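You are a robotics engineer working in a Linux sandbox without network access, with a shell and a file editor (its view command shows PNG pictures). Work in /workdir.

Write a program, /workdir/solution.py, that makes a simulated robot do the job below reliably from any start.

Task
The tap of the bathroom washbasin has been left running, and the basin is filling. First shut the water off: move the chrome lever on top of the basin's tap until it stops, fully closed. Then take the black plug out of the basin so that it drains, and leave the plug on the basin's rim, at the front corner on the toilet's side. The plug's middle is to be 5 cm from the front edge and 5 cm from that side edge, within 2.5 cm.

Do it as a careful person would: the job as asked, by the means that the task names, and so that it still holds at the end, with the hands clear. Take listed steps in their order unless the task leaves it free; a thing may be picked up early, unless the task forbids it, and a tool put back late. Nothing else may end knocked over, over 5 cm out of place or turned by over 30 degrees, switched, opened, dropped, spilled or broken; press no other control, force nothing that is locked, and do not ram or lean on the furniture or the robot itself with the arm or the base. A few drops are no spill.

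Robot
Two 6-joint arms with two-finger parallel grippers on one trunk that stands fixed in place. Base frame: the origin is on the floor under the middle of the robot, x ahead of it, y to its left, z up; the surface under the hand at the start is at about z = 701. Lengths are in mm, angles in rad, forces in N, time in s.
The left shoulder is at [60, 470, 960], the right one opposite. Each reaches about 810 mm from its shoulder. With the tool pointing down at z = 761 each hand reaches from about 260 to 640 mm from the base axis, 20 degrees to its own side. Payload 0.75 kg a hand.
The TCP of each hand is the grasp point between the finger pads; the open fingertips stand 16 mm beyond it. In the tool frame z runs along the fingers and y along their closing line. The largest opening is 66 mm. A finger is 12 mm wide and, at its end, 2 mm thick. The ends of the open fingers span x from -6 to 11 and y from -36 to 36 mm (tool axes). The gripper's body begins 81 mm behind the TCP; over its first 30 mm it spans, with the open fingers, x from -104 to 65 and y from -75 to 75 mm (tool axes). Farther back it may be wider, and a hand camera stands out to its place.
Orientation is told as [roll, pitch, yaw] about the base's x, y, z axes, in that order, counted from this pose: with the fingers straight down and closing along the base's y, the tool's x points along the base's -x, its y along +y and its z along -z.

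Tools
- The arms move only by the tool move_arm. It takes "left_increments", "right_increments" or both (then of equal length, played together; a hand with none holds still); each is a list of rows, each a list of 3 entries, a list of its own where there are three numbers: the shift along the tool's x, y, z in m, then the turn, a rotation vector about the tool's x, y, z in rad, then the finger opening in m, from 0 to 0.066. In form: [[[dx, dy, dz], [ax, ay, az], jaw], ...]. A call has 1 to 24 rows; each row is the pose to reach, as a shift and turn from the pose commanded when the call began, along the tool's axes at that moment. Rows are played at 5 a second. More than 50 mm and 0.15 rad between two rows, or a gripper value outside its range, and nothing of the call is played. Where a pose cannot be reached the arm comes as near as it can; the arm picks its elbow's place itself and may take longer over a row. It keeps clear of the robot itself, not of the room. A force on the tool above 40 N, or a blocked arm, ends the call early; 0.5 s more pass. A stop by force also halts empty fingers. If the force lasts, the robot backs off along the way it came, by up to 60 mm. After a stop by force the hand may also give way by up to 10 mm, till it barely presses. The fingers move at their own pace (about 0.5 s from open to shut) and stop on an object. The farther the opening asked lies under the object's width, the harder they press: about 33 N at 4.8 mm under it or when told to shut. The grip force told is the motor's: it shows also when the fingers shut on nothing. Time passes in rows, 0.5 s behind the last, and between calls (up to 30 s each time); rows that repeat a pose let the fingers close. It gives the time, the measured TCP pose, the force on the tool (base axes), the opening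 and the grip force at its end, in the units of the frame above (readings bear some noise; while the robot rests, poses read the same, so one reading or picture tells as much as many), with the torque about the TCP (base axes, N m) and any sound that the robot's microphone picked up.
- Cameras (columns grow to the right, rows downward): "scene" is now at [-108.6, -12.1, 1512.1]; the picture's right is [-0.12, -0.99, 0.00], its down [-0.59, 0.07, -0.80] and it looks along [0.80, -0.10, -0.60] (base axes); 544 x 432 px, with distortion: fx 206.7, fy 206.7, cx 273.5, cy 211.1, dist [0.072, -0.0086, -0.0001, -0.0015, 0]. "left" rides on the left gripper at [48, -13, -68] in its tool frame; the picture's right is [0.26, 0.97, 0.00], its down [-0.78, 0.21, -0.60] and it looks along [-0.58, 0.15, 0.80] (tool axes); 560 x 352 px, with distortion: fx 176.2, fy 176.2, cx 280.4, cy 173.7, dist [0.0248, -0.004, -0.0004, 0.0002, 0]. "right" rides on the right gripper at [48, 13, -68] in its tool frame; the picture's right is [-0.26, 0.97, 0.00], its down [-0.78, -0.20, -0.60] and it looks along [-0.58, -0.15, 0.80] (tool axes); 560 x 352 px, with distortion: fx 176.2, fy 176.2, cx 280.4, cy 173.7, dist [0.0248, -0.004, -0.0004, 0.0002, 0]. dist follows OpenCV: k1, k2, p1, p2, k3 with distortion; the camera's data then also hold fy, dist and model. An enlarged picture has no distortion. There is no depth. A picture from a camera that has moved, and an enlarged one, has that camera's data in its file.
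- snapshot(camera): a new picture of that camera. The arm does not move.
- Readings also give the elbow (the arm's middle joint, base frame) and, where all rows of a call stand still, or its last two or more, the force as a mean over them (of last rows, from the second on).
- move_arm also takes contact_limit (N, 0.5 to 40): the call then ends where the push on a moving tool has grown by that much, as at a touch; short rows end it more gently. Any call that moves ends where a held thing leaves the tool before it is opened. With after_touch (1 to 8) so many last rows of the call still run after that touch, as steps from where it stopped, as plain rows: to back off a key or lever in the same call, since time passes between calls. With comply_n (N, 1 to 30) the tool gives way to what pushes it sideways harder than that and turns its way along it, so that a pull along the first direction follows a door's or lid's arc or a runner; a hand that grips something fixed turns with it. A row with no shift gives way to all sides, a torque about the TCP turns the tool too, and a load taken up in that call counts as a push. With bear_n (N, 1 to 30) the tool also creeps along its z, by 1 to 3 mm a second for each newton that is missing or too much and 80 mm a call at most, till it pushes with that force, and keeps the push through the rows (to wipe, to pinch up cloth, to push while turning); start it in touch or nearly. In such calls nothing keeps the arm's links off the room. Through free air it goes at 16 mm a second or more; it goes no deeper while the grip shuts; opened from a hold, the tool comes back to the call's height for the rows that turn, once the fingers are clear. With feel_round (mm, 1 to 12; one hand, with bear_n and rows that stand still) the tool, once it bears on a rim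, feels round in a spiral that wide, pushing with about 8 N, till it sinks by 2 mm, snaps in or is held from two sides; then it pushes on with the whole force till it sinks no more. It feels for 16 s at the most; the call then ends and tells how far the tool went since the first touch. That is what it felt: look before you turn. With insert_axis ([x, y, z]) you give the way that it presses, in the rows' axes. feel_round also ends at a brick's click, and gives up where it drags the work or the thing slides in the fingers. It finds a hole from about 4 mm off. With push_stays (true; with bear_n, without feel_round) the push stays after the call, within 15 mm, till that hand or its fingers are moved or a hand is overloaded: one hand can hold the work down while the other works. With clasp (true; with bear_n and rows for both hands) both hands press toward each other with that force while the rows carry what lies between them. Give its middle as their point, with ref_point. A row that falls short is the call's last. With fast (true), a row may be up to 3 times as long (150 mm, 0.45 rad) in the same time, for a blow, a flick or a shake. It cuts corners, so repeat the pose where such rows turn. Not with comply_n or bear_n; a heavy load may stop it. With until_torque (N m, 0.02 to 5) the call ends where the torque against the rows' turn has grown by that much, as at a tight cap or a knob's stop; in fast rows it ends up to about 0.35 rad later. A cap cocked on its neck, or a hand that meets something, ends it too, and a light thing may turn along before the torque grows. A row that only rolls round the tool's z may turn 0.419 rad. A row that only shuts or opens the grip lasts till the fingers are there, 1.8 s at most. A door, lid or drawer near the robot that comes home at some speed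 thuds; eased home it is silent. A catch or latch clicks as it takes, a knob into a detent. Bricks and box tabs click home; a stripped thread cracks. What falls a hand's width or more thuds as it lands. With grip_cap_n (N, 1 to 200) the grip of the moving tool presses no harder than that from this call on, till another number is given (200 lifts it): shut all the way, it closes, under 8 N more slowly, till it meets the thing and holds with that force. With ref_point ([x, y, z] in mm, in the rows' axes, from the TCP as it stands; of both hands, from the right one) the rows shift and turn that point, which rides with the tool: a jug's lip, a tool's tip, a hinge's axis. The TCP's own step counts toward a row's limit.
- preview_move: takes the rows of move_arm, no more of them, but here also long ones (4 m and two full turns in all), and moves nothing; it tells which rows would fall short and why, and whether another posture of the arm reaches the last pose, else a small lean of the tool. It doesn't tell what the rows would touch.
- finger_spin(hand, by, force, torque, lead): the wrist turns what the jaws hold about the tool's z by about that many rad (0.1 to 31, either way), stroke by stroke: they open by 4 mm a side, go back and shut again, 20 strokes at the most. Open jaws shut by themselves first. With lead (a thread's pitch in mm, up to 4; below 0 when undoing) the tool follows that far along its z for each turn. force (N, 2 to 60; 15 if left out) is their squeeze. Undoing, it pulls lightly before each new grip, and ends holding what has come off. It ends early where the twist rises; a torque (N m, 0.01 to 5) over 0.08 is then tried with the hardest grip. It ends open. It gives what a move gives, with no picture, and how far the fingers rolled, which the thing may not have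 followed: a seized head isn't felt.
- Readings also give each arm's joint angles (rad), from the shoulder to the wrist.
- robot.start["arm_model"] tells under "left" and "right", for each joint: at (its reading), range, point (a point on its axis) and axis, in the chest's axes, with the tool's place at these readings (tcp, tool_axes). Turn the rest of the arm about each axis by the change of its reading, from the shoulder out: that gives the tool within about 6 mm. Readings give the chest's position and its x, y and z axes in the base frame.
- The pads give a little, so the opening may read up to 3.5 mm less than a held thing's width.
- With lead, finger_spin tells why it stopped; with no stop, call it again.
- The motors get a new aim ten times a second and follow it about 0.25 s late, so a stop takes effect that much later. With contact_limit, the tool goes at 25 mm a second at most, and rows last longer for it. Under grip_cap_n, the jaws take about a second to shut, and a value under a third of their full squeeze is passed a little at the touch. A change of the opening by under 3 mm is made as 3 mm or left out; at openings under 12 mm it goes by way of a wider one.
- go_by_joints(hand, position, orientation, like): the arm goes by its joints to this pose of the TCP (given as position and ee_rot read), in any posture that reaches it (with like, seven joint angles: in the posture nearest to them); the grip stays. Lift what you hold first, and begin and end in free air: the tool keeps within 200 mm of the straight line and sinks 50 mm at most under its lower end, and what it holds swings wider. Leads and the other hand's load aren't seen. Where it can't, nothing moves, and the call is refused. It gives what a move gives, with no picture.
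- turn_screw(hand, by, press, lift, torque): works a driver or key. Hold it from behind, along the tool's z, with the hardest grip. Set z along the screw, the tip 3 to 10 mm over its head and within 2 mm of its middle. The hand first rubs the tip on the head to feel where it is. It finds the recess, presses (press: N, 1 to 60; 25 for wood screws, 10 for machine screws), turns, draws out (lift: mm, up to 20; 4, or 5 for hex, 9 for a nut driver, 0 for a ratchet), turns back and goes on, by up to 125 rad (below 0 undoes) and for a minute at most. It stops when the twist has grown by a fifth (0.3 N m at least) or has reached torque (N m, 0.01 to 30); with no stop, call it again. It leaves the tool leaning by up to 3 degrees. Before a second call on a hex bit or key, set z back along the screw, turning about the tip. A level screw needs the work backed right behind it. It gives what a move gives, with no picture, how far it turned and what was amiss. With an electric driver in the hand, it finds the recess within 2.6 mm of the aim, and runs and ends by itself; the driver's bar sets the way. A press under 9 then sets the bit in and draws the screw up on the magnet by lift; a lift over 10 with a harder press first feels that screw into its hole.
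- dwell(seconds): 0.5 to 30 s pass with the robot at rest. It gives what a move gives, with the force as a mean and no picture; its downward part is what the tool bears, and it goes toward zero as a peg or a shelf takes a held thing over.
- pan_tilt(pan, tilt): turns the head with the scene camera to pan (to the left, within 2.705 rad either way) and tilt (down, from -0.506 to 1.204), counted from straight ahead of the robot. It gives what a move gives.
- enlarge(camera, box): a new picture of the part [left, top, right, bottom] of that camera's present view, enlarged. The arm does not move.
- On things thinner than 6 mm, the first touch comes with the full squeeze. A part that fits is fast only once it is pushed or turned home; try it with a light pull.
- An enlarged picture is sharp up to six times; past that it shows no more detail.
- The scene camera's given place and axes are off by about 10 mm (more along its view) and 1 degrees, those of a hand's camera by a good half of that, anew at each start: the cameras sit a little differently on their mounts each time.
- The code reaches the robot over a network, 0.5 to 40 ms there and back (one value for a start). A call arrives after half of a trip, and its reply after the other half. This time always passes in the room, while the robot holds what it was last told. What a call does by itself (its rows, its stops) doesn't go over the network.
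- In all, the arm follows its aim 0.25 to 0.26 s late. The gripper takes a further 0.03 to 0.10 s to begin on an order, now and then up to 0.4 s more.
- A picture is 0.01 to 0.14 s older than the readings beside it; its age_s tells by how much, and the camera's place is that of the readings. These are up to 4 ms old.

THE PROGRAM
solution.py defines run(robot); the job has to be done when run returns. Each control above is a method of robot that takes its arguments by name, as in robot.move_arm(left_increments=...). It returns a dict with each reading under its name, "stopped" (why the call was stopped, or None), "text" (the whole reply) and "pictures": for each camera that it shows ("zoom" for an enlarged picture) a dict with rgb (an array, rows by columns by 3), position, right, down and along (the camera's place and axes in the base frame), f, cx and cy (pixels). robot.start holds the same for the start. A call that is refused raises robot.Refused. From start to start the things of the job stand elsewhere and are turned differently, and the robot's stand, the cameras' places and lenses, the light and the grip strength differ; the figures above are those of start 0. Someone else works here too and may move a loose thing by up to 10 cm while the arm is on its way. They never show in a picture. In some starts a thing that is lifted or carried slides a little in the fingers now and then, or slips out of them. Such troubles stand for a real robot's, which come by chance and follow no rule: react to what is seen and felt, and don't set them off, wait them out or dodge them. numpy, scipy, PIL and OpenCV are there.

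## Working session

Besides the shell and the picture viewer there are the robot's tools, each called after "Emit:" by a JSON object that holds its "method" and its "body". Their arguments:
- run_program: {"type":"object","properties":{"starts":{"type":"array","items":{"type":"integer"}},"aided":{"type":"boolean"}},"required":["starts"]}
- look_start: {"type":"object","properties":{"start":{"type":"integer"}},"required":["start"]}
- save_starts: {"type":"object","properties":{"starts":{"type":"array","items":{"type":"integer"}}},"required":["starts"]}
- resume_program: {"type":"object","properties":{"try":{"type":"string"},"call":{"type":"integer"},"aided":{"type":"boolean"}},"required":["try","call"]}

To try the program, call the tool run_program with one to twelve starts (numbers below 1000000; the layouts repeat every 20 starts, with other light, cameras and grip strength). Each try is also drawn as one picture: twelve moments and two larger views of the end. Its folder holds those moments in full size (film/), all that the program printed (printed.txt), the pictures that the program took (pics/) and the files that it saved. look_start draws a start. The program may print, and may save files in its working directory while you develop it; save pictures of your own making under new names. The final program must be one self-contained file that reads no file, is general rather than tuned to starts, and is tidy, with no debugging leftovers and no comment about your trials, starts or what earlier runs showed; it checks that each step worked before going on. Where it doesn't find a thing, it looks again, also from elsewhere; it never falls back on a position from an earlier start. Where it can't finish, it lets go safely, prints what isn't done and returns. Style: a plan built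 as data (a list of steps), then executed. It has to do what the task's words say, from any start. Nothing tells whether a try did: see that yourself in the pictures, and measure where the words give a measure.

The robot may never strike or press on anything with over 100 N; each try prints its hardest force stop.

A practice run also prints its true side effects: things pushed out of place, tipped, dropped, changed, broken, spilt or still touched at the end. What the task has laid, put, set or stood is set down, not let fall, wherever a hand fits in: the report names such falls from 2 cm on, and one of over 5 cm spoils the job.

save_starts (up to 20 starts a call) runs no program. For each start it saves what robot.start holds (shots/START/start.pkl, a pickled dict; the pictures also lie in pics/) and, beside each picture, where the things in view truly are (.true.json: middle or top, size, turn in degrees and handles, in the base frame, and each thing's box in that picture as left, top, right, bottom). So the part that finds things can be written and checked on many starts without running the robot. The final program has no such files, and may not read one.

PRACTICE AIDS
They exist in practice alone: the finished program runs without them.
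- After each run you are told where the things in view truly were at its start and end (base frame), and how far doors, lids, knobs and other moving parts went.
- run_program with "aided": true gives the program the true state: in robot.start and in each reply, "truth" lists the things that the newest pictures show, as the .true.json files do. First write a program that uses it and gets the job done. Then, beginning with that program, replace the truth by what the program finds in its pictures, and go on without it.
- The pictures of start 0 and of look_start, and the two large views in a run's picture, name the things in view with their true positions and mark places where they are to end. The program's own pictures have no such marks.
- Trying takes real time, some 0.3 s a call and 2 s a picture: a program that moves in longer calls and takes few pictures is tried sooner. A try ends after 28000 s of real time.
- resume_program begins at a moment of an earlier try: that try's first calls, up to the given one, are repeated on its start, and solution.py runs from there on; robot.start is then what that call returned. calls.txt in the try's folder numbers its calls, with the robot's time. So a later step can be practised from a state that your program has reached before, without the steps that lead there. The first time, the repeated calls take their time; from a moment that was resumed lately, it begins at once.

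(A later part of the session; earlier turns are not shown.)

```bash
cd /workdir && cat main.py && ls runs dev
```

```text
"""Shut the washbasin's tap, take the plug out and leave it on the rim's front corner.

The head camera finds the basin by its rim. From then on all work is planned in the
basin's frame: the origin is the middle of the rim's top, x points to the wall, y to the
left and z up (mm). The right hand's camera fits the same rim again before each delicate
move, which takes the errors of the arm's readings out. PLAN, at the end, lists the steps.
"""
from collections import Counter, namedtuple
from itertools import product

import cv2
import numpy as np
from numpy.linalg import inv, norm
from scipy.spatial.transform import Rotation

UP = np.array([0.0, 0.0, 1.0])

# The washbasin and its tap, in the basin's frame.
RIM_HEIGHT = 840.0
RIM_HALF = np.array([219.0, 300.0, 0.0])
RIM_CORNER, RIM_BEVEL, RIM_THICKNESS = 43.5, 5.0, 24.5
BOWL_MIDDLE = np.array([-41.7, 0.0, -3.8])
BOWL_HALF = np.array([147.3, 265.6])
BOWL_SQUARENESS = (4.56, 5.3)  # exponents of its outline: front half, back half
BOWL_DEPTH = 139.0
TAP_PARTS = (  # from, to, radius: column, spout, nozzle, lever
    ((144, 0, 0), (144, 0, 150), 25), ((144, 0, 100), (25, 0, 81), 16),
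    ((38, 0, 75), (38, 0, 64), 11), ((144, 0, 160), (52, 0, 168), 12))
NOZZLE = np.array([38.0, 0.0, 55.0])
LEVER_SHUT = np.array([76.0, 0.0, 179.0])  # the TCP, with the fingertips on the shut lever

# The plug, a black disc with a chrome knob; heights count from its underside.
DISC_RADIUS, KNOB_RADIUS, KNOB_HEIGHT = 24.0, 10.0, 22.5
GOAL_INSET, GOAL_TOLERANCE = 50.0, 25.0
AIM_INSET = 45.0  # a little toward the corner, where more of the disc rests on the rim

# The hand, in the tool's frame.
JAW_OPEN, JAW_ROUND_KNOB, JAW_ON_LEVER = 66.0, 37.0, 12.0
PAD_MIDDLE = np.array([2.5, 0.0, 3.0])
HAND_SPHERES = np.array(  # x, y, z, radius
    [(x, side * y, z, r) for side in (-1, 1) for x, y, z, r in
     ((2, 46, -30, 15), (0, 48, -60, 20), (10, 60, -90, 18), (-10, 60, -90, 18),
      (18, 25, -90, 18), (-18, 25, -90, 18))]
    + [(52, 13, -72, 17), (-55, 0, -115, 18), (-90, 0, -112, 31),
       (0, 0, -125, 30), (0, 0, -160, 35), (0, 0, -200, 40)], float)


class Setback(Exception):
    """A step has not worked."""


# ---------------------------------------------------------------- geometry

def frame(position=(0, 0, 0), rotation=np.eye(3)):
    pose = np.eye(4)
    pose[:3, :3], pose[:3, 3] = rotation, position
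    return pose


def turn(vector):
    return cv2.Rodrigues(np.array(vector, float))[0]


def unit(vectors):
    return vectors / np.maximum(norm(vectors, axis=-1, keepdims=True), 1e-9)


def circle(count):
    angles = np.linspace(0, 2 * np.pi, count, endpoint=False)
    return np.column_stack([np.cos(angles), np.sin(angles), np.zeros(count)])


def shifted(pose, shift):
    return frame(pose[:3, 3] + shift, pose[:3, :3])


def nudged(pose, step):
    """The pose shifted by step[:3] and turned about its own origin by step[3:]."""
    return frame(pose[:3, 3] + step[:3], turn(step[3:]) @ pose[:3, :3])


def step_between(start, end):
    spin = Rotation.from_matrix(end[:3, :3] @ start[:3, :3].T).as_rotvec()
    return np.r_[end[:3, 3] - start[:3, 3], spin]


def subdivided(poses, stride, angle):
    """The way through these poses, without the first, in steps no longer than given."""
    way = []
    for start, end in zip(poses, poses[1:]):
        step = step_between(start, end)
        count = int(max(norm(step[:3]) / stride, norm(step[3:]) / angle)) + 1
        way += [nudged(start, step * (k + 1) / count) for k in range(count)]
    return way


def tool_pose(position, heading, lean, point=(0, 0, 0)):
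    """The tool with this point of it at the position, leaning from straight down toward
    the heading (degrees). The fingers close along a level line across the heading."""
    rotation = Rotation.from_euler("yz", [180 - lean, heading], degrees=True).as_matrix()
    return frame(np.asarray(position) - rotation @ point, rotation)


def bowl_measure(offsets):
    """1 on the bowl's edge and 0 in its middle, for offsets in units of its half sizes."""
    power = np.where(offsets[..., 0] < 0, *BOWL_SQUARENESS)
    return (abs(offsets[..., 0]) ** power + abs(offsets[..., 1]) ** power) ** (1 / power)


def on_surface(points):
    """The points of the bowl or the rim that lie straight under or over these."""
    flat = np.asarray(points, float)[..., :2]
    measure = np.minimum(bowl_measure((flat - BOWL_MIDDLE[:2]) / BOWL_HALF), 1)
    return np.concatenate([flat, BOWL_DEPTH * (measure[..., None] ** 7 - 1)], axis=-1)


def clearance(poses):
    """The least gap between the hand's body at these poses and the basin, tap or wall."""
    poses, radii = np.array(poses), HAND_SPHERES[:, 3]
    centres = HAND_SPHERES[:, :3] @ poses[:, :3, :3].transpose(0, 2, 1) + poses[:, None, :3, 3]
    outward = unit((centres - BOWL_MIDDLE) ** 3 * np.r_[BOWL_HALF ** -4, 0] * 1e9)
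    nearby = on_surface(centres + np.arange(0, 80, 4)[:, None, None, None] * outward)
    gaps = [norm(centres - nearby, axis=-1).min(axis=0) * np.sign(centres - nearby[0])[..., 2],
            RIM_HALF[0] - centres[..., 0]]
    for start, end, radius in TAP_PARTS:
        axis = np.subtract(end, start)
        share = np.clip((centres - start) @ axis / (axis @ axis), 0, 1)
        gaps.append(norm(centres - start - share[..., None] * axis, axis=-1) - radius)
    return (np.min(gaps, axis=0) - radii).min()


# ---------------------------------------------------------------- the arms

class Arm:
    """Moves one arm along straight lines, making up for the friction of its joints."""

    JOINTS = [0, 1, 3, 4, 5, 6]
    # A joint rests SAG + PLAY * (its sense of motion) behind its aim, in rad at 400 mm reach.
    SAG = np.array([0, -13, 4, 2, -5, -2]) / 1000
    PLAY = np.array([2.5, 17, 8, 2.5, 5, 3]) / 1000

    def __init__(self, robot, side):
        self.robot, self.side = robot, side
        model = robot.start["arm_model"][side]
        self.chest = frame(robot.start["chest position"], np.transpose(robot.start["chest axes"]))
        self.zero, self.limits, self.points, self.axes = (
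            np.array(model[key])[self.JOINTS] for key in ("at", "range", "point", "axis"))
        self.tool = frame(model["tcp"], Rotation.from_matrix(model["tool_axes"]).as_matrix().T)
        self.shoulder = (self.chest @ np.r_[self.points[1], 1])[:3]
        self.sense, self.trim = np.zeros(6), np.zeros(6)
        self.read(robot.start)
        self.aim, self.jaw = self.pose, JAW_OPEN

    def read(self, reply):
        rotation = Rotation.from_euler("xyz", reply[f"{self.side}_ee_rot"]).as_matrix()
        self.pose = frame(reply[f"{self.side}_position"], rotation * [-1, 1, -1])
        self.angles = np.array(reply[f"{self.side}_joint angles"])[self.JOINTS]
        self.width = reply[f"{self.side}_width"]

    def forward(self, angles):
        """The tool's pose and its Jacobian."""
        chain, points, axes = self.chest, [], []
        for point, axis, angle in zip(self.points, self.axes, angles - self.zero):
            points.append(chain[:3, :3] @ point + chain[:3, 3])
            axes.append(chain[:3, :3] @ axis)
            spin = turn(axis * angle)
            chain = chain @ frame(point - spin @ point, spin)
        pose = chain @ self.tool
        return pose, np.hstack([np.cross(axes, pose[:3, 3] - points), axes]).T

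    def inverse(self, pose, angles):
        """The joint angles for the pose near these ones; None if it is out of reach."""
        weights = np.repeat([1.0, 200.0], 3)
        for _ in range(40):
            reached, jacobian = self.forward(angles)
            miss, jacobian = step_between(reached, pose) * weights, jacobian * weights[:, None]
            if norm(miss) < 0.1:
                return angles
            change = np.linalg.solve(jacobian.T @ jacobian + 25 * np.eye(6), jacobian.T @ miss)
            angles = angles + change * min(1, 0.3 / abs(change).max())
            angles = np.clip(angles, self.limits[:, 0] + 0.12, self.limits[:, 1] - 0.12)
        return None

    def track(self, way):
        """The joint angles at each pose of a way; None if one is out of reach."""
        track = [self.angles]
        for pose in way:
            track.append(self.inverse(pose, track[-1]))
            if track[-1] is None:
                return None
        return track[1:]

    def move(self, poses, stride=30.0, free=True):
        """Go through the poses, by at most stride mm a row. Returns why it was stopped, or
        None. After a move through free air, what it missed by corrects the next moves."""
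        way = subdivided([self.pose, *poses], stride, 0.11)
        track = self.track([self.pose] + way)
        if track is None:
            raise Setback("a pose is out of the arm's reach")
        aims = [self.aim]
        for pose, before, angles in zip(way, track, track[1:]):
            self.sense = np.where(abs(angles - before) > 0.0012, np.sign(angles - before), self.sense)
            reach = norm((pose[:3, 3] - 150 * pose[:3, 2] - self.shoulder)[:2])
            lag = (self.SAG + self.PLAY * self.sense) * reach / 400
            aims.append(self.forward(angles + lag + self.trim)[0])
        stopped = self.play(subdivided(aims + aims[-1:], 48, 0.145))
        if free and not stopped:
            reached = self.inverse(self.pose, self.angles)
            miss = track[-1] - (self.angles if reached is None else reached)
            self.trim = np.clip(self.trim + 0.8 * miss, -0.05, 0.05)
        return stopped

    def grip(self, jaw):
        self.jaw = jaw
        self.play([self.aim] * 3)

    def play(self, aims):
        for first in range(0, len(aims), 24):
            batch = aims[first:first + 24]
            steps = [step_between(np.eye(4), inv(self.aim) @ aim) for aim in batch]
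            rows = [[(s[:3] / 1000).tolist(), s[3:].tolist(), self.jaw / 1000] for s in steps]
            reply = self.robot.move_arm(**{f"{self.side}_increments": rows})
            self.read(reply)
            if reply["stopped"]:
                self.aim, self.sense, self.trim = self.pose, np.zeros(6), np.zeros(6)
                return reply["stopped"]
            self.aim = batch[-1]
        return None


# ---------------------------------------------------------------- seeing

class View:
    """A picture with its camera; pose is the camera's, in the frame that is worked in."""

    def __init__(self, picture):
        self.rgb = picture["rgb"].astype(np.float32)
        self.gray = cv2.GaussianBlur(self.rgb.mean(axis=2), (0, 0), 0.7)
        self.gray /= max(np.percentile(self.gray, 85), 1)
        self.size = np.array(self.gray.shape[::-1])
        axes = np.column_stack([picture[key] for key in ("right", "down", "along")])
        self.pose = frame(picture["position"], axes)
        self.focal = np.array([picture["f"], picture.get("fy", picture["f"])])
        self.centre = np.array([picture["cx"], picture["cy"]])
        self.dist = np.array(picture.get("dist", np.zeros(5)))
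        black = cv2.morphologyEx(np.uint8(self.gray < 0.25), cv2.MORPH_OPEN, np.ones((3, 3)))
        self.near_black = np.float32(cv2.dilate(black, np.ones((7, 7))))

    def project(self, points, pose=None):
        pose = self.pose if pose is None else pose
        x, y, z = np.moveaxis((np.asarray(points) - pose[:3, 3]) @ pose[:3, :3], -1, 0)
        depth = np.maximum(z, 0.4 * np.hypot(x, y) + 1e-6)  # what lies behind falls outside
        x, y = x / depth, y / depth
        k1, k2, p1, p2, k3 = self.dist
        r2 = x * x + y * y
        radial = 1 + r2 * (k1 + r2 * (k2 + r2 * k3))
        bent = np.stack([x * radial + 2 * p1 * x * y + p2 * (r2 + 2 * x * x),
                         y * radial + p1 * (r2 + 2 * y * y) + 2 * p2 * x * y], axis=-1)
        return bent * self.focal + self.centre

    def box_round(self, points):
        """A box of the picture's own shape that holds the points, for an enlargement."""
        pixels = np.clip(self.project(points), 0, self.size)
        half = self.size * np.clip((np.ptp(pixels, axis=0) / self.size).max(), 1 / 6, 1) / 2
        middle = np.clip((pixels.min(axis=0) + pixels.max(axis=0)) / 2, half, self.size - half)
        return np.r_[middle - half, middle + half].round().astype(int).tolist()


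def sample(image, pixels, outside=np.nan):
    grid = np.float32(pixels).reshape(len(pixels), -1, 2)
    values = cv2.remap(image, grid, None, cv2.INTER_LINEAR, borderValue=(outside,) * 3)
    return values.reshape(pixels.shape[:-1] + image.shape[2:])


# An outline is a function of the camera's place. It gives points on a thing's edges, the
# edges' directions there, and the directions toward their lighter sides.

def rim_outline(eye):
    ring = circle(160)
    bowl = BOWL_MIDDLE + ring / bowl_measure(ring)[:, None] * np.r_[BOWL_HALF, 0]
    along = unit(np.roll(bowl, -1, axis=0) - np.roll(bowl, 1, axis=0))
    corners = (RIM_HALF - RIM_CORNER) * [(1, 1, 0), (-1, 1, 0), (-1, -1, 0), (1, -1, 0)]
    spine = np.concatenate([np.repeat(corners, 5, axis=0)]
                           + [np.linspace(corners[k], corners[k + 1], 40) for k in range(3)])
    outward = np.r_[circle(40)[1::2], np.repeat(circle(4)[1:], 40, axis=0)]
    edge = spine + RIM_CORNER * outward
    ahead = ((eye - edge) * outward).sum(axis=1, keepdims=True)
    edge += RIM_BEVEL * (unit(outward * eye[2] - UP * ahead) - outward)
    edge -= UP * np.where(ahead > 0, RIM_THICKNESS - RIM_BEVEL, RIM_BEVEL)
    return np.r_[bowl, edge], np.r_[along, np.cross(UP, outward)], np.r_[np.cross(along, UP), -outward]


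def finger_outline(_eye):
    points, along, light = [], [], []
    for side in (-1, 1):
        far, near = np.array([-2.6, 33 * side, 16]), np.array([7.8, 33 * side, 16])
        for start, end, outward in ((far, far + [-3.4, 0, -20], (0, -side, 0)),
                                    (near, near + [5.2, 5 * side, -20], (0, 0, 1)),
                                    (far, near, (0, -side, 0))):
            points += list(np.linspace(start, end, 12)[2:-2])
            along += [unit(end - start)] * 8
            light += [outward] * 8
    return np.array(points), np.array(along), np.array(light, float)


def drawn(view, pose, outline):
    """The outline in the picture: pixels, directions along and across it, and how the
    pixels move with the camera's pose."""
    points, along, light = outline(pose[:3, 3])
    pixels = view.project(points, pose)
    along = unit(view.project(points + along, pose) - pixels)
    across = along[:, ::-1] * [1, -1]
    across *= np.sign(((view.project(points + light, pose) - pixels) * across).sum(axis=1))[:, None]
    slopes = [(view.project(points, nudged(pose, step)) - pixels) / step.sum()
              for step in np.diag([0.1] * 3 + [0.001] * 3)]
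    return pixels, along, across, np.stack(slopes, axis=-1)


def nearest_edges(view, pixels, along, across, reach, hidden):
    """How far across each point an edge lies, whether one does, and whether it is in view."""
    offsets = np.arange(-reach - 1, reach + 1.01, 0.25)
< truncated lines 323-392 >
...n)))
    return max(matches, key=lambda match: match[0])[1]


def level_grid(middle, half, cell):
    x, y = np.meshgrid(*(np.arange(-h, h + 0.01, cell) for h in half[:2]))
    return np.column_stack([x.ravel(), y.ravel(), np.zeros(x.size)]) + middle


def plug_likeness(view, feet, blur):
    """From 0 to 1: how much the picture looks like a plug standing at each of these places."""
    def shades(offsets):
        return sample(view.gray, view.project(feet[:, None] + offsets))

    def beside_knob(offsets):
        sight = unit(view.pose[:3, 3] - feet)[:, None]
        return norm(np.cross(UP * KNOB_HEIGHT - offsets, sight), axis=2) > KNOB_RADIUS + blur

    def mean(values, weights=True):
        weights = np.isfinite(values) & weights
        return np.sum(np.nan_to_num(values) * weights, axis=1) / np.maximum(weights.sum(axis=1), 0.6 * values.shape[1])

    ring = circle(24)
    inner = ring * (DISC_RADIUS - 1 - blur) + UP * 4
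    outer = ring * (DISC_RADIUS + blur) + UP * 3
    face = np.r_[inner, ring[::2] * 15 + UP * 6, ring[::3] * 9 + UP * 8]
    face_shades, open_face = shades(face), beside_knob(face)
    level = mean(face_shades, open_face)[:, None]
    dark = mean(np.clip((0.62 - face_shades) / 0.2, 0, 1), open_face)
    even = mean(np.clip(1.3 - abs(face_shades - level) / 0.2, 0, 1), open_face)
    edged = mean(np.clip((shades(outer) - face_shades[:, :24]) / 0.2, 0, 1), open_face[:, :24])
    knob = np.r_[ring[::2] * (KNOB_RADIUS - blur), ring[::4] * 4] + UP * (KNOB_HEIGHT + 2)
    shiny = mean(np.clip((shades(knob) - level) / 0.25, 0, 1))
    return dark * even * edged * shiny


def search_plug(view):
    """Where the plug stands on the basin, and how well the picture bears that out."""
    feet = on_surface(level_grid(0, RIM_HALF - 10, 3.0))
    front = feet + unit((view.pose[:3, 3] - feet) * [1, 1, 0]) * 16 + UP * 6
    feet = feet[sample(view.gray, view.project(front)) < 0.55]
    if not len(feet):
        return 0.0, None
    rough = feet[plug_likeness(view, feet, 3.0).argmax()]
    feet = level_grid(rough, (4, 4), 0.5)
    likeness = plug_likeness(view, feet, 2.0)
    return likeness.max(), feet[likeness >= 0.95 * likeness.max()].mean(axis=0)


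def stream_contrast(view):
    """How much a line straight down from the nozzle stands out from what lies behind it."""
    sideways = unit(np.cross(NOZZLE - view.pose[:3, 3], UP))
    strip = NOZZLE - np.arange(10, 95)[:, None, None] * UP + np.arange(-16, 17)[:, None] * sideways
    shades = cv2.blur(sample(view.gray, view.project(strip), 0), (1, 7))
    if np.mean(shades < 0.25) > 0.15:
        return None
    ridge = abs(shades[:, 4:-4] - (shades[:, :-8] + shades[:, 8:]) / 2)
    return np.percentile(ridge.max(axis=1), 35)


def tints(view, points):
    """The colours at these points over the rim's own, as green and blue against red; and
    whether each point is in view and lit."""
    colours = cv2.blur(view.rgb, (5, 5)) + 1
    rim = on_surface(level_grid([150, 0, 0], (25, 240), 10))
    porcelain = np.nanmedian(sample(colours, view.project(rim)), axis=0)
    seen = sample(colours, view.project(points)) / porcelain
    return np.log(seen[:, 1:] / seen[:, :1]), seen[:, 0] > 0.4


# ---------------------------------------------------------------- the job

class Job:
    """What the robot knows so far, and the moves and looks that the steps are made of."""

    def __init__(self, robot):
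        self.robot = robot
        self.arm, self.spare_arm = Arm(robot, "right"), Arm(robot, "left")
        self.basin = None  # the basin's frame in the base frame
        self.head_view = None  # the head camera's whole view, posed in the basin's frame
        self.toilet_side = None  # 1 on the left, -1 on the right
        self.mount = None  # the hand camera's true pose in the tool's frame
        self.error = np.zeros(6)  # the step from the hand's read pose to its true one
        self.grasp = None

    @property
    def hand(self):
        return nudged(inv(self.basin) @ self.arm.pose, self.error)

    def as_read(self, poses):
        return [self.basin @ nudged(pose, -self.error) for pose in poses]

    def corner(self, inset):
        return (RIM_HALF - inset) * [-1, self.toilet_side, 0]

    def go(self, *poses, stride=30.0):
        stopped = self.arm.move(self.as_read(poses), stride)
        if stopped:
            raise Setback(stopped)

    def settle(self, pose, within=2.0):
        for _ in range(4):
            if norm(step_between(self.hand, pose)[:3] * [1, 1, 0.4]) < within:
                break
            self.go(pose, stride=15)

    def push(self, pose):
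        """Move slowly toward a pose that may lie beyond a touch; how far above it the hand stays."""
        self.arm.move(self.as_read([pose]), 5.0, free=False)
        return self.hand[2, 3] - pose[2, 3]

    def touch_down(self, pose):
        """Lower the hand until something near this pose holds it up."""
        self.settle(shifted(pose, UP * 10))
        for depth in (5, 9, 13, 17, 21):
            if self.push(shifted(pose, -UP * depth)) > 4.5:
                return
        raise Setback("the hand felt nothing where it should have touched")

    def picture(self, camera, box=None):
        if box is None:
            return View(self.robot.snapshot(camera=camera)["pictures"][camera])
        return View(self.robot.enlarge(camera=camera, box=box)["pictures"]["zoom"])

    def head_close_up(self, points):
        view = self.picture("scene", self.head_view.box_round(points))
        view.pose = self.head_view.pose
        return view

    def hand_view(self, box=None):
        view = self.picture("right", box)
        view.pose = self.hand @ self.mount
        return view

    def locate_hand(self, view, shift=5.0, degrees=2.0):
        """Correct the hand's pose by the rim in its camera's view; whether that worked."""
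        fit = align(view, rim_outline, shift, degrees)
        if fit.hits < 25 or fit.share < 0.5:
            return False
        self.error = step_between(inv(self.basin) @ self.arm.pose, fit.pose @ inv(self.mount))
        view.pose = fit.pose
        return True


WHOLE_BASIN = level_grid(0, RIM_HALF + 31, 50)
LOOKOUT = tool_pose([-80, -160, 230], 80, 5)
Grasp = namedtuple("Grasp", "way_in pose lean")


def clear_spare_arm(job, _attempt):
    arm = job.spare_arm
    if arm.shoulder[1] - arm.pose[1, 3] > 130:
        arm.move([tool_pose(arm.shoulder + [210, -80, 180], 0, 0)], 40)
    if arm.shoulder[1] - arm.pose[1, 3] > 130:
        raise Setback("the left arm is still in the way")


def find_basin(job, attempt):
    if attempt:
        job.arm.move([tool_pose(job.arm.shoulder + [230, 60, 190], 0, 0)])
    job.robot.pan_tilt(pan=(-0.1, -0.4, 0.2, -0.7)[attempt], tilt=0.8)
    whole = job.picture("scene")
    camera = whole.pose
    whole.pose = inv(search_basin(whole)) @ camera
    job.head_view = whole
    fit = align(job.head_close_up(WHOLE_BASIN), rim_outline, 12, 1.2)
    if fit.hits < 110 or fit.share < 0.5:
        raise Setback("the basin's rim is not to be seen")
    whole.pose = fit.pose
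    tilted = camera @ inv(fit.pose)
    level = turn(UP * np.arctan2(tilted[1, 0], tilted[0, 0]))
    job.basin = frame(camera[:3, 3] - level @ fit.pose[:3, 3], level)


def find_toilet(job, _attempt):
    job.toilet_side = 1


def calibrate_hand(job, attempt):
    place, heading = (((-150, -30, 290), 15), ((-130, -90, 260), 50), ((-170, 20, 320), 0))[attempt]
    job.go(tool_pose(place, heading, 0))
    view = job.picture("right")
    view.pose = inv(job.arm.pose) @ view.pose
    fit = align(view, finger_outline, 6, 0.1, black=True)
    if fit.hits < 38:
        raise Setback("the hand's camera does not make out the fingertips")
    job.mount = fit.pose
    view.pose = job.hand @ job.mount
    if not job.locate_hand(view, 14, 3.5):
        raise Setback("the hand's camera does not make out the rim")


def press_lever(job, attempt):
    job.arm.jaw = JAW_OPEN
    job.go(tool_pose([-50, 0, 265], 5, 15))
    job.locate_hand(job.hand_view())
    spot = LEVER_SHUT + ((0, 0, 0), (0, 0, 0), (8, 12, 0), (8, -12, 0))[attempt]
    shut = tool_pose(spot, 0, 45)
    above = shifted(shut, UP * 65)
    job.arm.jaw = JAW_ON_LEVER
    job.go(above)
    job.settle(shifted(shut, UP * 45), 3)
    for depth in (8, 20, 32, 44, 56):
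        before = job.hand[2, 3] - spot[2]
        height = job.push(shifted(shut, -UP * depth)) - depth
        at_stop = before - height < 2 and height < 6
        if at_stop or height < -14:
            break
    job.go(shifted(job.hand, UP * 30), shifted(above, [-60, -20, 0]), LOOKOUT)
    if height < -14:
        raise Setback("the fingers went past the lever")


def check_water_off(job):
    contrast = stream_contrast(job.head_close_up(NOZZLE + circle(4) * 120))
    if contrast is None:
        raise Setback("the tap's nozzle is hidden")
    if contrast > 0.03:
        raise Setback("the water is still running")


def look_for_plug(job):
    """Where the plug stands, seen by the head or else by the hand from several places."""
    likeness, foot = search_plug(job.head_close_up(WHOLE_BASIN))
    for lookout in (LOOKOUT, tool_pose([-90, -40, 160], 85, 0), tool_pose([-150, 0, 290], 15, 0)):
        if likeness > 0.4:
            return foot
        job.go(lookout)
        view = job.hand_view()
        job.locate_hand(view)
        likeness, foot = search_plug(view)
    if likeness <= 0.4:
        raise Setback("the plug is not to be seen")
    return foot


def plan_grasp(job, foot):
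    """The hold on the knob, and the way down to it, that keep the hand best off the basin."""
    options = []
    for heading, lean, sidestep in product(range(0, 166, 15), (20, 30), (0, 30, 60, 100)):
        pose = tool_pose(foot + UP * KNOB_HEIGHT, heading, lean, PAD_MIDDLE)
        hover = shifted(pose, UP * 42)
        aside = shifted(hover, [-sidestep, 0, 15])
        way_in = [shifted(aside, UP * max(70 - aside[2, 3], 0)), aside, hover]
        gap = clearance(subdivided(way_in + [pose], 20, 1))
        cost = abs(heading - 75) / 15 + (lean - 20) / 5 + sidestep / 30 - min(gap, 22)
        options.append((cost, gap, Grasp(way_in, pose, lean)))
    for _, gap, grasp in sorted(options, key=lambda option: option[0]):
        if gap > 0 and job.arm.track(job.as_read(grasp.way_in + [shifted(grasp.pose, -UP * 25)])):
            return grasp
    raise Setback("the hand has no room at the plug")


def take_plug(job, _attempt):
    withdraw(job)
    foot = look_for_plug(job)
    for _ in range(4):
        grasp = plan_grasp(job, foot)
        job.go(shifted(grasp.way_in[0], UP * 60), grasp.way_in[0])
        job.locate_hand(job.hand_view())
        job.grasp = grasp
        job.go(*grasp.way_in[1:], stride=22)
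        likeness, seen = search_plug(job.hand_view())
        if likeness <= 0.35:
            raise Setback("the plug is no longer where it was")
        moved, foot = (seen - foot) * [1, 1, 0], seen
        if norm(moved) < 12:
            break
        leave_plug(job)
    else:
        raise Setback("the plug does not stay in its place")
    job.arm.jaw = JAW_ROUND_KNOB
    job.settle(shifted(grasp.pose, moved + UP * 28))
    job.touch_down(shifted(grasp.pose, moved))
    job.push(shifted(job.hand, UP * 2))
    job.arm.grip(0)
    check_plug_held(job)
    job.go(grasp.way_in[-1], stride=10)


def check_plug_held(job):
    if not -6 < job.arm.width - 2 * KNOB_RADIUS < 4:
        raise Setback("the fingers do not hold the plug's knob")


def set_plug_down(job, _attempt):
    knob = job.corner(AIM_INSET) + UP * KNOB_HEIGHT
    for heading in (80, 65, 50, 30, 0):
        pose = tool_pose(knob, heading, job.grasp.lean, PAD_MIDDLE)
        hover = shifted(pose, UP * 25)
        if job.arm.track(job.as_read([shifted(pose, UP * 45), pose])):
            break
    over_bowl = shifted(hover, [55, -80 * job.toilet_side, 5])
    job.go(*job.grasp.way_in[1::-1], over_bowl, hover, stride=22)
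    job.grasp = Grasp([shifted(pose, UP * 45)], pose, job.grasp.lean)
    check_plug_held(job)
    job.locate_hand(job.hand_view())
    job.touch_down(pose)
    check_plug_held(job)
    job.push(job.hand)
    withdraw(job)


def leave_plug(job):
    """Open the hand and take it back out by the way that it came."""
    if job.arm.jaw < JAW_ROUND_KNOB:
        job.arm.grip(JAW_ROUND_KNOB)
    job.go(shifted(job.hand, UP * max(job.grasp.way_in[-1][2, 3] - job.hand[2, 3], 0)), stride=12)
    job.arm.jaw = JAW_OPEN
    way_out = [pose for pose in job.grasp.way_in[-2::-1] if pose[2, 3] > job.hand[2, 3]]
    if way_out:
        job.go(*way_out)
    job.grasp = None


def withdraw(job):
    if job.grasp:
        leave_plug(job)
    if norm(step_between(job.hand, LOOKOUT)[:3]) > 30:
        job.go(LOOKOUT)


def check_plug_placed(job):
    miss = norm(look_for_plug(job) - job.corner(GOAL_INSET))
    if miss > GOAL_TOLERANCE - 8:
        raise Setback(f"the plug stands {miss:.0f} mm from its place")


def let_drain(job, _attempt):
    job.robot.dwell(seconds=3)


def check_drained(job):
    floor = on_surface(level_grid(BOWL_MIDDLE, BOWL_HALF * 0.5, 5))
    tint, lit = tints(job.head_close_up(WHOLE_BASIN), floor)


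Step = namedtuple("Step", "name action check tries back_to", defaults=(None, 3, None))

PLAN = [
    Step("move the left arm out of the way", clear_spare_arm),
    Step("find the washbasin", find_basin, tries=4),
    Step("find the toilet's side", find_toilet),
    Step("calibrate the hand's camera", calibrate_hand),
    Step("shut the water off", press_lever, check_water_off, tries=4),
    Step("take the plug out", take_plug, check_plug_held, tries=8),
    Step("leave the plug on the rim's corner", set_plug_down, check_plug_placed, tries=6,
         back_to="take the plug out"),
    Step("let the basin drain", let_drain, check_drained, tries=12),
]


def let_go_safely(job):
    withdraw(job)


def run(robot):
    job, attempts, names = Job(robot), Counter(), [step.name for step in PLAN]
    index, trouble = 0, None
    while index < len(PLAN) and attempts[index] < PLAN[index].tries:
        step = PLAN[index]
        attempts[index] += 1
        try:
            step.action(job, attempts[index] - 1)
            if step.check:
                step.check(job)
            index += 1
        except (Setback, robot.Refused) as setback:
            trouble = str(setback)
            print(f"Could not {step.name}: {trouble}.")
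            index = names.index(step.back_to or step.name)
    if index == len(PLAN):
        print("Done: the water is off, the basin has drained and the plug is on the rim.")
        return
    let_go_safely(job)
    print(f"Not done: {'; '.join(names[index:])} ({trouble}).")
dev:
all.pkl
ba.py
ba2.py
e1.py
e2.py
e3.py
e4.py
fba.py
harness.py
lag.py
lib0.py
rect.py
show.py
t1.py
t2.py
tips.py
vis.py

runs:
002_start0
003_start0
004_start0
004_start10
004_start4
005_start0
005_start1
005_start4
006_start0
006_start10
007_start0
```

```bash
cd /workdir && cat dev/harness.py && cat runs/007_start0/out.txt && ls runs/007_start0 && cat mont.py
```

```text
# ---- practice harness
import pickle as _pk, time as _time, traceback as _tb
np.set_printoptions(linewidth=200,suppress=True,precision=1)
_DEG=np.array([1,1,1,57.3,57.3,57.3]); _S={'t':0,'T':{},'log':[]}
def _p(*a): open('out.txt','a').write('%5.1f '%_S['t']+' '.join(map(str,a))+'\n')
class _Robot:
    def __init__(s,r):
        s._r=r; s.start=r.start; s.Refused=r.Refused; s._tr(r.start)
    def _tr(s,r):
        _S['new']={o['name']:o for o in r.get('truth') or []}; _S['T'].update(_S['new'])
    def __getattr__(s,n):
        def f(**k):
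            r=getattr(s._r,n)(**k); s._tr(r); _S['t']=r.get('t',_S['t'])
            if 'right_position' in r: _S['r']=r
            if n in('snapshot','enlarge'): _S['pic']=list(r['pictures'].values())[0]
            if n=='move_arm':
                x={k:v for k,v in r.items() if not k.startswith(('left_','right_','chest','head','right joints','left joints')) and k not in ('t','text','stopped','truth','pictures')}
                if x: _p('   EXTRA',x)
            return r
        return f
def _wrap(o,name,after):
    f=o[name] if isinstance(o,dict) else getattr(o,name)
    def g(*a,**k):
        t=_time.process_time(); r=f(*a,**k); _S['cpu']='cpu %.2f'%(_time.process_time()-t); after(r,*a,**k); return r
    if isinstance(o,dict): o[name]=g
    else: setattr(o,name,g)
def _plug():
    o=_S['new'].get('plug')
    return '' if not o else 'TRUE %s tilt %s'%(np.array(o['centre'])-_S['T']['vanity unit']['centre']-[0,0,433],o['tilt'])
def _keep(kind,v,r=None): _S['log'].append(dict(kind=kind,t=_S['t'],pic=v._pic,pose=v.pose.copy(),T=dict(_S['T']),res=r))
_G=globals()
_wrap(View,'__init__',lambda r,v,p:setattr(v,'_pic',p))
_wrap(Job,'__init__',lambda r,j,*a:_S.update(job=j))
_wrap(Arm,'move',lambda r,a,poses,*x,**k:_p('move' if k.get('free',True) else 'push',a.side[0],poses[-1][:3,3],'err',step_between(poses[-1],a.pose)*_DEG,'F',_S['r'][a.side+'_force'],'w',a.width,_plug()))
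_wrap(Arm,'grip',lambda r,a,j:_p('grip',j,a.pose[:3,3],'w',a.width,_S['r']['right_grasp_force'],_plug()))
_wrap(_G,'align',lambda r,v,o,*a,**k:(_p('align',o.__name__,'hits %.0f share %.2f'%(r.hits,r.share),step_between(v.pose,r.pose)*_DEG,_S['cpu']),_keep('align '+o.__name__,v,tuple(r))))
_wrap(Job,'locate_hand',lambda r,j,*a:_p('located',r,j.error*_DEG))
_wrap(_G,'search_plug',lambda r,v,*a,**k:(_p('plug',r,_plug(),_S['cpu']),_keep('plug',v,r and tuple(r))))
_wrap(_G,'stream_contrast',lambda r,v:(_p('stream',r),_keep('stream',v,r)))
_wrap(_G,'tints',lambda r,v,p:_keep('tints',v))
_wrap(_G,'plan_grasp',lambda r,*a:_p('grasp',r.pose[:3,2]*100,r.way_in[0][:3,3],'gap %.1f'%clearance(subdivided(r.way_in+[r.pose],20,1)),_S['cpu']))
_run=run
def run(robot):
    try: _run(_Robot(robot))
    except Exception: _p(_tb.format_exc()); raise
    finally:
        if _S['job'].head_view: _keep('head',_S['job'].head_view)
        _pk.dump(_S['log'],open('log.pkl','wb'))
  1.1 align rim_outline hits 274 share 0.95 [ 8.8  2.4  9.8  0.3  1.  -0.2] cpu 0.12
  2.7 move r [ 346.8 -221.  1120.2] err [-0.2  0.   2.5  0.4 -0.5 -0.1] F [-8.7, -6.1, -3.9] w 66.0 TRUE [ -22.   -3. -139.] tilt 0
  2.7 align finger_outline hits 45 share 0.94 [-3.7 -0.3  4.9 -0.  -0.   0.1] cpu 0.04
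  2.7 align rim_outline hits 166 share 0.88 [ -0.5  -1.8 -11.5  -3.   -3.6  -4.1] cpu 0.11
  2.7 located True [ 3.1 -8.4 -8.4 -3.  -3.6 -4.1]
  4.4 move r [ 443.7 -182.4 1103.6] err [ 1.5  0.7 -1.1 -0.1  0.5  0.4] F [-13.7, -10.7, -8.8] w 66.0 TRUE [ -22.   -3. -139.] tilt 0
  4.4 align rim_outline hits 113 share 0.79 [-2.3 -1.9  0.5  0.9  0.4  0.2] cpu 0.09
  4.4 located True [ 0.5 -9.2 -8.4 -2.1 -3.1 -3.9]
  6.2 move r [ 572.2 -181.2 1082.5] err [-3.7  1.6 -3.2  0.1  0.6  0.4] F [0.3, 2.5, 7.2] w 12.2 TRUE [ -22.   -3. -139.] tilt 0
  7.3 move r [ 572.2 -181.2 1062.5] err [ 0.1  0.6 -0.1  0.2  0.1 -0. ] F [3.3, 3.4, 7.3] w 12.2 TRUE [ -22.   -3. -139.] tilt 0
 10.2 push r [ 572.2 -181.2 1009.5] err [ 1.9 -2.   8.3  0.  -1.3  0.1] F [4.0, 4.9, 13.5] w 12.2 TRUE [ -22.   -3. -139.] tilt 0
 11.9 push r [ 572.2 -181.2  997.5] err [ 3.7 -2.2 19.8  0.4 -2.8  0.6] F [9.5, 8.3, 20.4] w 12.2 TRUE [ -22.   -3. -139.] tilt 0
 16.6 move r [ 416.7 -341.6 1068.5] err [ 0.2 -2.4 -0.9 -0.3 -0.2 -0.7] F [-16.4, -3.8, -10.2] w 12.2 TRUE [ -22.   -3. -139.] tilt 0
 16.6 stream 0.015487397
 16.6 plug (np.float64(0.7899761600187649), array([ -19.2,   -3.8, -139. ])) TRUE [ -22.   -3. -139.] tilt 0 cpu 0.01
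 16.6 grasp [  0.   34.2 -94. ] [-79.2  -2.5  70. ] gap 16.5 cpu 0.06
 19.5 move r [ 417.  -184.1  908.5] err [-0.  -0.4  1.7 -0.2 -0.3  0.3] F [4.4, 0.6, 6.8] w 12.2 TRUE [ -22.   -3. -139.] tilt 0
 19.5 align rim_outline hits 52 share 0.98 [ 2.9 -1.8 -4.4 -1.2  2.5  2.7] cpu 0.08
 19.5 located True [ -1.5 -11.6 -14.5  -3.3  -0.8  -1.1]
 22.1 move r [ 479.  -181.6  773.8] err [-0.3 -1.6 -2.1 -0.1  0.2  0.4] F [-17.2, -7.6, 4.1] w 12.2 TRUE [ -22.   -3. -139.] tilt 0
 22.1 plug (np.float64(0.6068954351853122), array([ -17.1,   -5.6, -139. ])) TRUE [ -22.   -3. -139.] tilt 0 cpu 0.06
 23.1 move r [ 481.1 -183.4  759.8] err [ 0.2  1.3  0.7  0.  -0.2  0.1] F [-15.7, -6.5, 6.6] w 37.0 TRUE [ -22.   -3. -139.] tilt 0
 24.2 move r [ 481.1 -183.4  741.8] err [ 0.5  0.3 -0.   0.3 -0.1 -0.2] F [-14.0, -7.0, 7.0] w 37.0 TRUE [ -22.   -3. -139.] tilt 0
 25.5 push r [ 481.1 -183.4  726.8] err [ 2.   0.9  4.1  0.3 -0.1 -0.2] F [-15.0, -8.7, 12.6] w 37.0 TRUE [ -21.   -2. -139.] tilt 0
 26.6 push r [ 481.1 -183.4  722.8] err [ 3.5  2.1  7.9  0.5 -0.5 -0.1] F [-11.4, -6.0, 13.6] w 37.0 TRUE [ -20.   -1. -139.] tilt 0
 27.5 push r [ 484.6 -181.3  732.7] err [-0.1 -0.5  0.5 -0.2  0.3  0.2] F [-5.2, -2.2, -9.2] w 37.0 TRUE [ -20.   -1. -139.] tilt 0
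 28.8 grip 0 [ 485.2 -182.2  733.3] w 18.8 33.2 TRUE [ -19.   -2. -138.] tilt 0
 30.5 move r [ 479.  -181.6  773.8] err [-1.6 -0.6 -1.  -0.2  0.1  0.1] F [17.1, 8.0, -11.0] w 18.8 TRUE [-26.  -2. -99.] tilt 1
 35.8 move r [323.7  76.7 895.8] err [ 0.2 -0.1 -0.6 -0.5 -0.4 -0.2] F [-12.6, -25.0, -2.8] w 18.8 TRUE [-177.  259.   22.] tilt 2
 35.8 align rim_outline hits 66 share 0.82 [-5.8  2.7  0.   2.2 -1.5 -0.5] cpu 0.09
 35.8 located True [ -5.7  -7.4 -11.6  -1.1  -2.2  -1.7]
 37.0 move r [327.9  72.6 877.9] err [ 1.2 -0.   0.6  0.2  0.1 -0.1] F [-14.9, -24.6, -2.1] w 18.8 TRUE [-173.  254.    5.] tilt 1
 38.5 push r [327.9  72.6 862.9] err [ 2.8  0.4 11.2  1.1 -0.7 -0.1] F [6.2, 11.0, 18.8] w 18.8 TRUE [-171.  254.    0.] tilt 0
 39.4 push r [330.7  73.  874.1] err [ 0.1 -0.   0.1  0.1  0.1  0.1] F [3.9, 7.3, 10.6] w 18.8 TRUE [-171.  255.    1.] tilt 0
 40.8 grip 37.0 [331.1  72.5 871.9] w 37.0 0.1 TRUE [-171.  255.    0.] tilt 0
 42.3 move r [331.1  72.5 912.9] err [ 0.3 -0.7  0.8  0.1 -0.1 -0.2] F [-3.6, -3.2, -9.1] w 37.0 TRUE [-171.  255.    0.] tilt 0
 46.2 move r [ 422.9 -343.4 1071.7] err [ 0.2  2.  -0.6  0.8  0.   0.2] F [-1.7, 0.9, -10.3] w 65.7 TRUE [-171.  255.    0.] tilt 0
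 46.2 plug (np.float64(1.0), array([-170.7,  255.3,    0. ])) TRUE [-171.  255.    0.] tilt 0 cpu 0.01
calls.txt
film
film.png
log.pkl
out.txt
pics
printed.txt
solution.py
import sys, numpy as np, cv2
def mont(files, out, cols=3, scale=1.0):
    ims=[cv2.imread(f) if isinstance(f,str) else f for f in files]
    h=max(i.shape[0] for i in ims); w=max(i.shape[1] for i in ims)
    rows=(len(ims)+cols-1)//cols
    M=np.zeros((rows*h,cols*w,3),np.uint8)
    for k,i in enumerate(ims):
        M[k//cols*h:k//cols*h+i.shape[0],k%cols*w:k%cols*w+i.shape[1]]=i
        if isinstance(files[k],str):
            p=files[k].split('/'); cv2.putText(M,(p[-3] if len(p)>2 else '')+' '+p[-1],(k%cols*w+3,k//cols*h+14),0,0.45,(0,0,255),1)
    if scale!=1: M=cv2.resize(M,None,fx=scale,fy=scale,interpolation=cv2.INTER_AREA)
    cv2.imwrite(out,M)
if __name__=='__main__':
    mont(sys.argv[4:],sys.argv[1],int(sys.argv[2]),float(sys.argv[3]))
```

```bash
cd /workdir && sed -n 318,398p main.py; cat runs/007_start0/calls.txt | cut -c1-200 | head -50; cat runs/007_start0/printed.txt
```

```text
def nearest_edges(view, pixels, along, across, reach, hidden):
    """How far across each point an edge lies, whether one does, and whether it is in view."""
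    offsets = np.arange(-reach - 1, reach + 1.01, 0.25)
    lines = pixels[:, None] + offsets[:, None] * across[:, None]
    profile = np.mean([sample(view.gray, lines + k * along[:, None]) for k in range(-2, 3)], axis=0)
    profile[sample(hidden, lines, 1) > 0] = np.nan
    slope = profile[:, 6:] - profile[:, :-6]
    rise, offsets = slope[:, 1:-1], offsets[4:-4]
    peaks = (rise > slope[:, :-2]) & (rise >= slope[:, 2:]) & (rise > 0.012)
    merit = np.sqrt(np.where(peaks, rise, 0)) * np.exp(-0.5 * (offsets / reach) ** 2)
    in_view = np.isfinite(rise[:, len(offsets) // 2])
    return offsets[merit.argmax(axis=1)], in_view & peaks.any(axis=1), in_view


Fit = namedtuple("Fit", "merit pose hits share")


def align(view, outline, shift, degrees, black=False):
    """The camera pose that lays the outline on the picture's edges, given about how far
    view.pose may be off. Unless the thing is black, black parts count as hiding it."""
    spread = np.repeat([shift, np.radians(degrees)], 3)
    hidden = view.near_black * (not black)
    pixels, _, across, slopes = drawn(view, view.pose, outline)
    inside = np.all((pixels > -20) & (pixels < view.size + 20), axis=1)
    if not inside.any():
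        return Fit(0, view.pose, 0, 0)
    rises = np.dstack(np.gradient(cv2.GaussianBlur(view.gray, (0, 0), 2))[::-1])
    rises *= 1 - hidden[..., None]
    noise = np.random.default_rng(0).normal(size=(2400, 6))

    def scores(guesses):
        tried = pixels[inside] + np.tensordot(guesses * spread, slopes[inside], (1, 2))
        return np.sqrt(np.maximum((sample(rises, tried, 0) * across[inside]).sum(axis=2), 0)).sum(axis=1)

    def refined(guess):
        for reach in (10, 6, 4, 3, 2, 2):
            pixels, along, across, slopes = drawn(view, nudged(view.pose, guess * spread), outline)
            miss, found, in_view = nearest_edges(view, pixels, along, across, reach, hidden)
            rows, change = np.einsum("nij,ni->nj", slopes, across) * spread, np.zeros(6)
            for _ in range(4):
                weight = found / (reach ** 2 / 4 + 4 * (miss - rows @ change) ** 2)
                change = np.linalg.solve(rows.T @ (rows * weight[:, None]) + np.eye(6),
                                         rows.T @ (weight * miss) - guess)
            guess = guess + change
        hits = np.sum(found * np.exp(-0.5 * (miss - rows @ change) ** 2))
        return Fit(hits - guess @ guess / 2, nudged(view.pose, guess * spread),
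                   hits, hits / max(in_view.sum(), 1))

    guesses = [np.zeros(6)]
    for rough in noise[np.argsort(-scores(noise))[:6]]:
        near = rough + 0.3 * noise[:300]
        guesses.append(near[scores(near).argmax()])
    return max(map(refined, guesses), key=lambda fit: fit.merit)


def search_basin(view):
    """The basin's rough pose in the base frame, by matching its rim in a view from above."""
    cell, half = 5.0, 80
    x, y = np.meshgrid(np.arange(-100, 1200, cell), np.arange(-1000, 800, cell))
    pixels = view.project(np.dstack([x, y, np.full_like(x, RIM_HEIGHT)]))
    plan = cv2.GaussianBlur(sample(view.gray, pixels, 0), (0, 0), 1.2)
    free = cv2.erode(np.float32(sample(view.near_black, pixels, 1) == 0), np.ones((5, 5)))
    rises = np.dstack(np.gradient(plan)[::-1]) * free[..., None]
    rises /= norm(rises, axis=2, keepdims=True) + 0.01
    points, _, light = rim_outline(np.array([-600, 0, 650]))
    matches = []
    for yaw in np.radians(np.arange(-24, 25, 2)):
        spin = turn(UP * yaw)
        template = np.zeros((2 * half + 1, 2 * half + 1, 2), np.float32)
        columns, rows, _ = np.round(points @ spin.T / cell + half).astype(int).T
        template[rows, columns] = (light @ spin.T)[:, :2]
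        _, score, _, (column, row) = cv2.minMaxLoc(cv2.matchTemplate(rises, template, cv2.TM_CCORR))
        matches.append((score, frame([x[0, column + half], y[row + half, 0], RIM_HEIGHT], spin)))
    return max(matches, key=lambda match: match[0])[1]


def level_grid(middle, half, cell):
    x, y = np.meshgrid(*(np.arange(-h, h + 0.01, cell) for h in half[:2]))
    return np.column_stack([x.ravel(), y.ravel(), np.zeros(x.size)]) + middle

1 1.1 s pan_tilt
2 1.1 s snapshot
3 1.3 s enlarge
4 2.7 s move_arm
5 2.7 s snapshot
6 4.4 s move_arm
7 4.4 s snapshot
8 6.2 s move_arm
9 7.3 s move_arm
10 10.2 s move_arm
11 11.9 s move_arm
12 16.6 s move_arm
13 16.6 s enlarge
14 16.7 s enlarge
15 19.5 s move_arm
16 19.5 s snapshot
17 22.1 s move_arm
18 22.1 s snapshot
19 23.1 s move_arm
20 24.2 s move_arm
21 25.5 s move_arm
22 26.6 s move_arm
23 27.5 s move_arm
24 28.8 s move_arm
25 30.5 s move_arm
26 35.8 s move_arm
27 35.8 s snapshot
28 37.0 s move_arm
29 38.5 s move_arm
30 39.4 s move_arm
31 40.8 s move_arm
32 42.3 s move_arm
33 46.2 s move_arm
34 46.2 s enlarge
35 49.7 s dwell
36 49.7 s enlarge
Done: the water is off, the basin has drained and the plug is on the rim.
```

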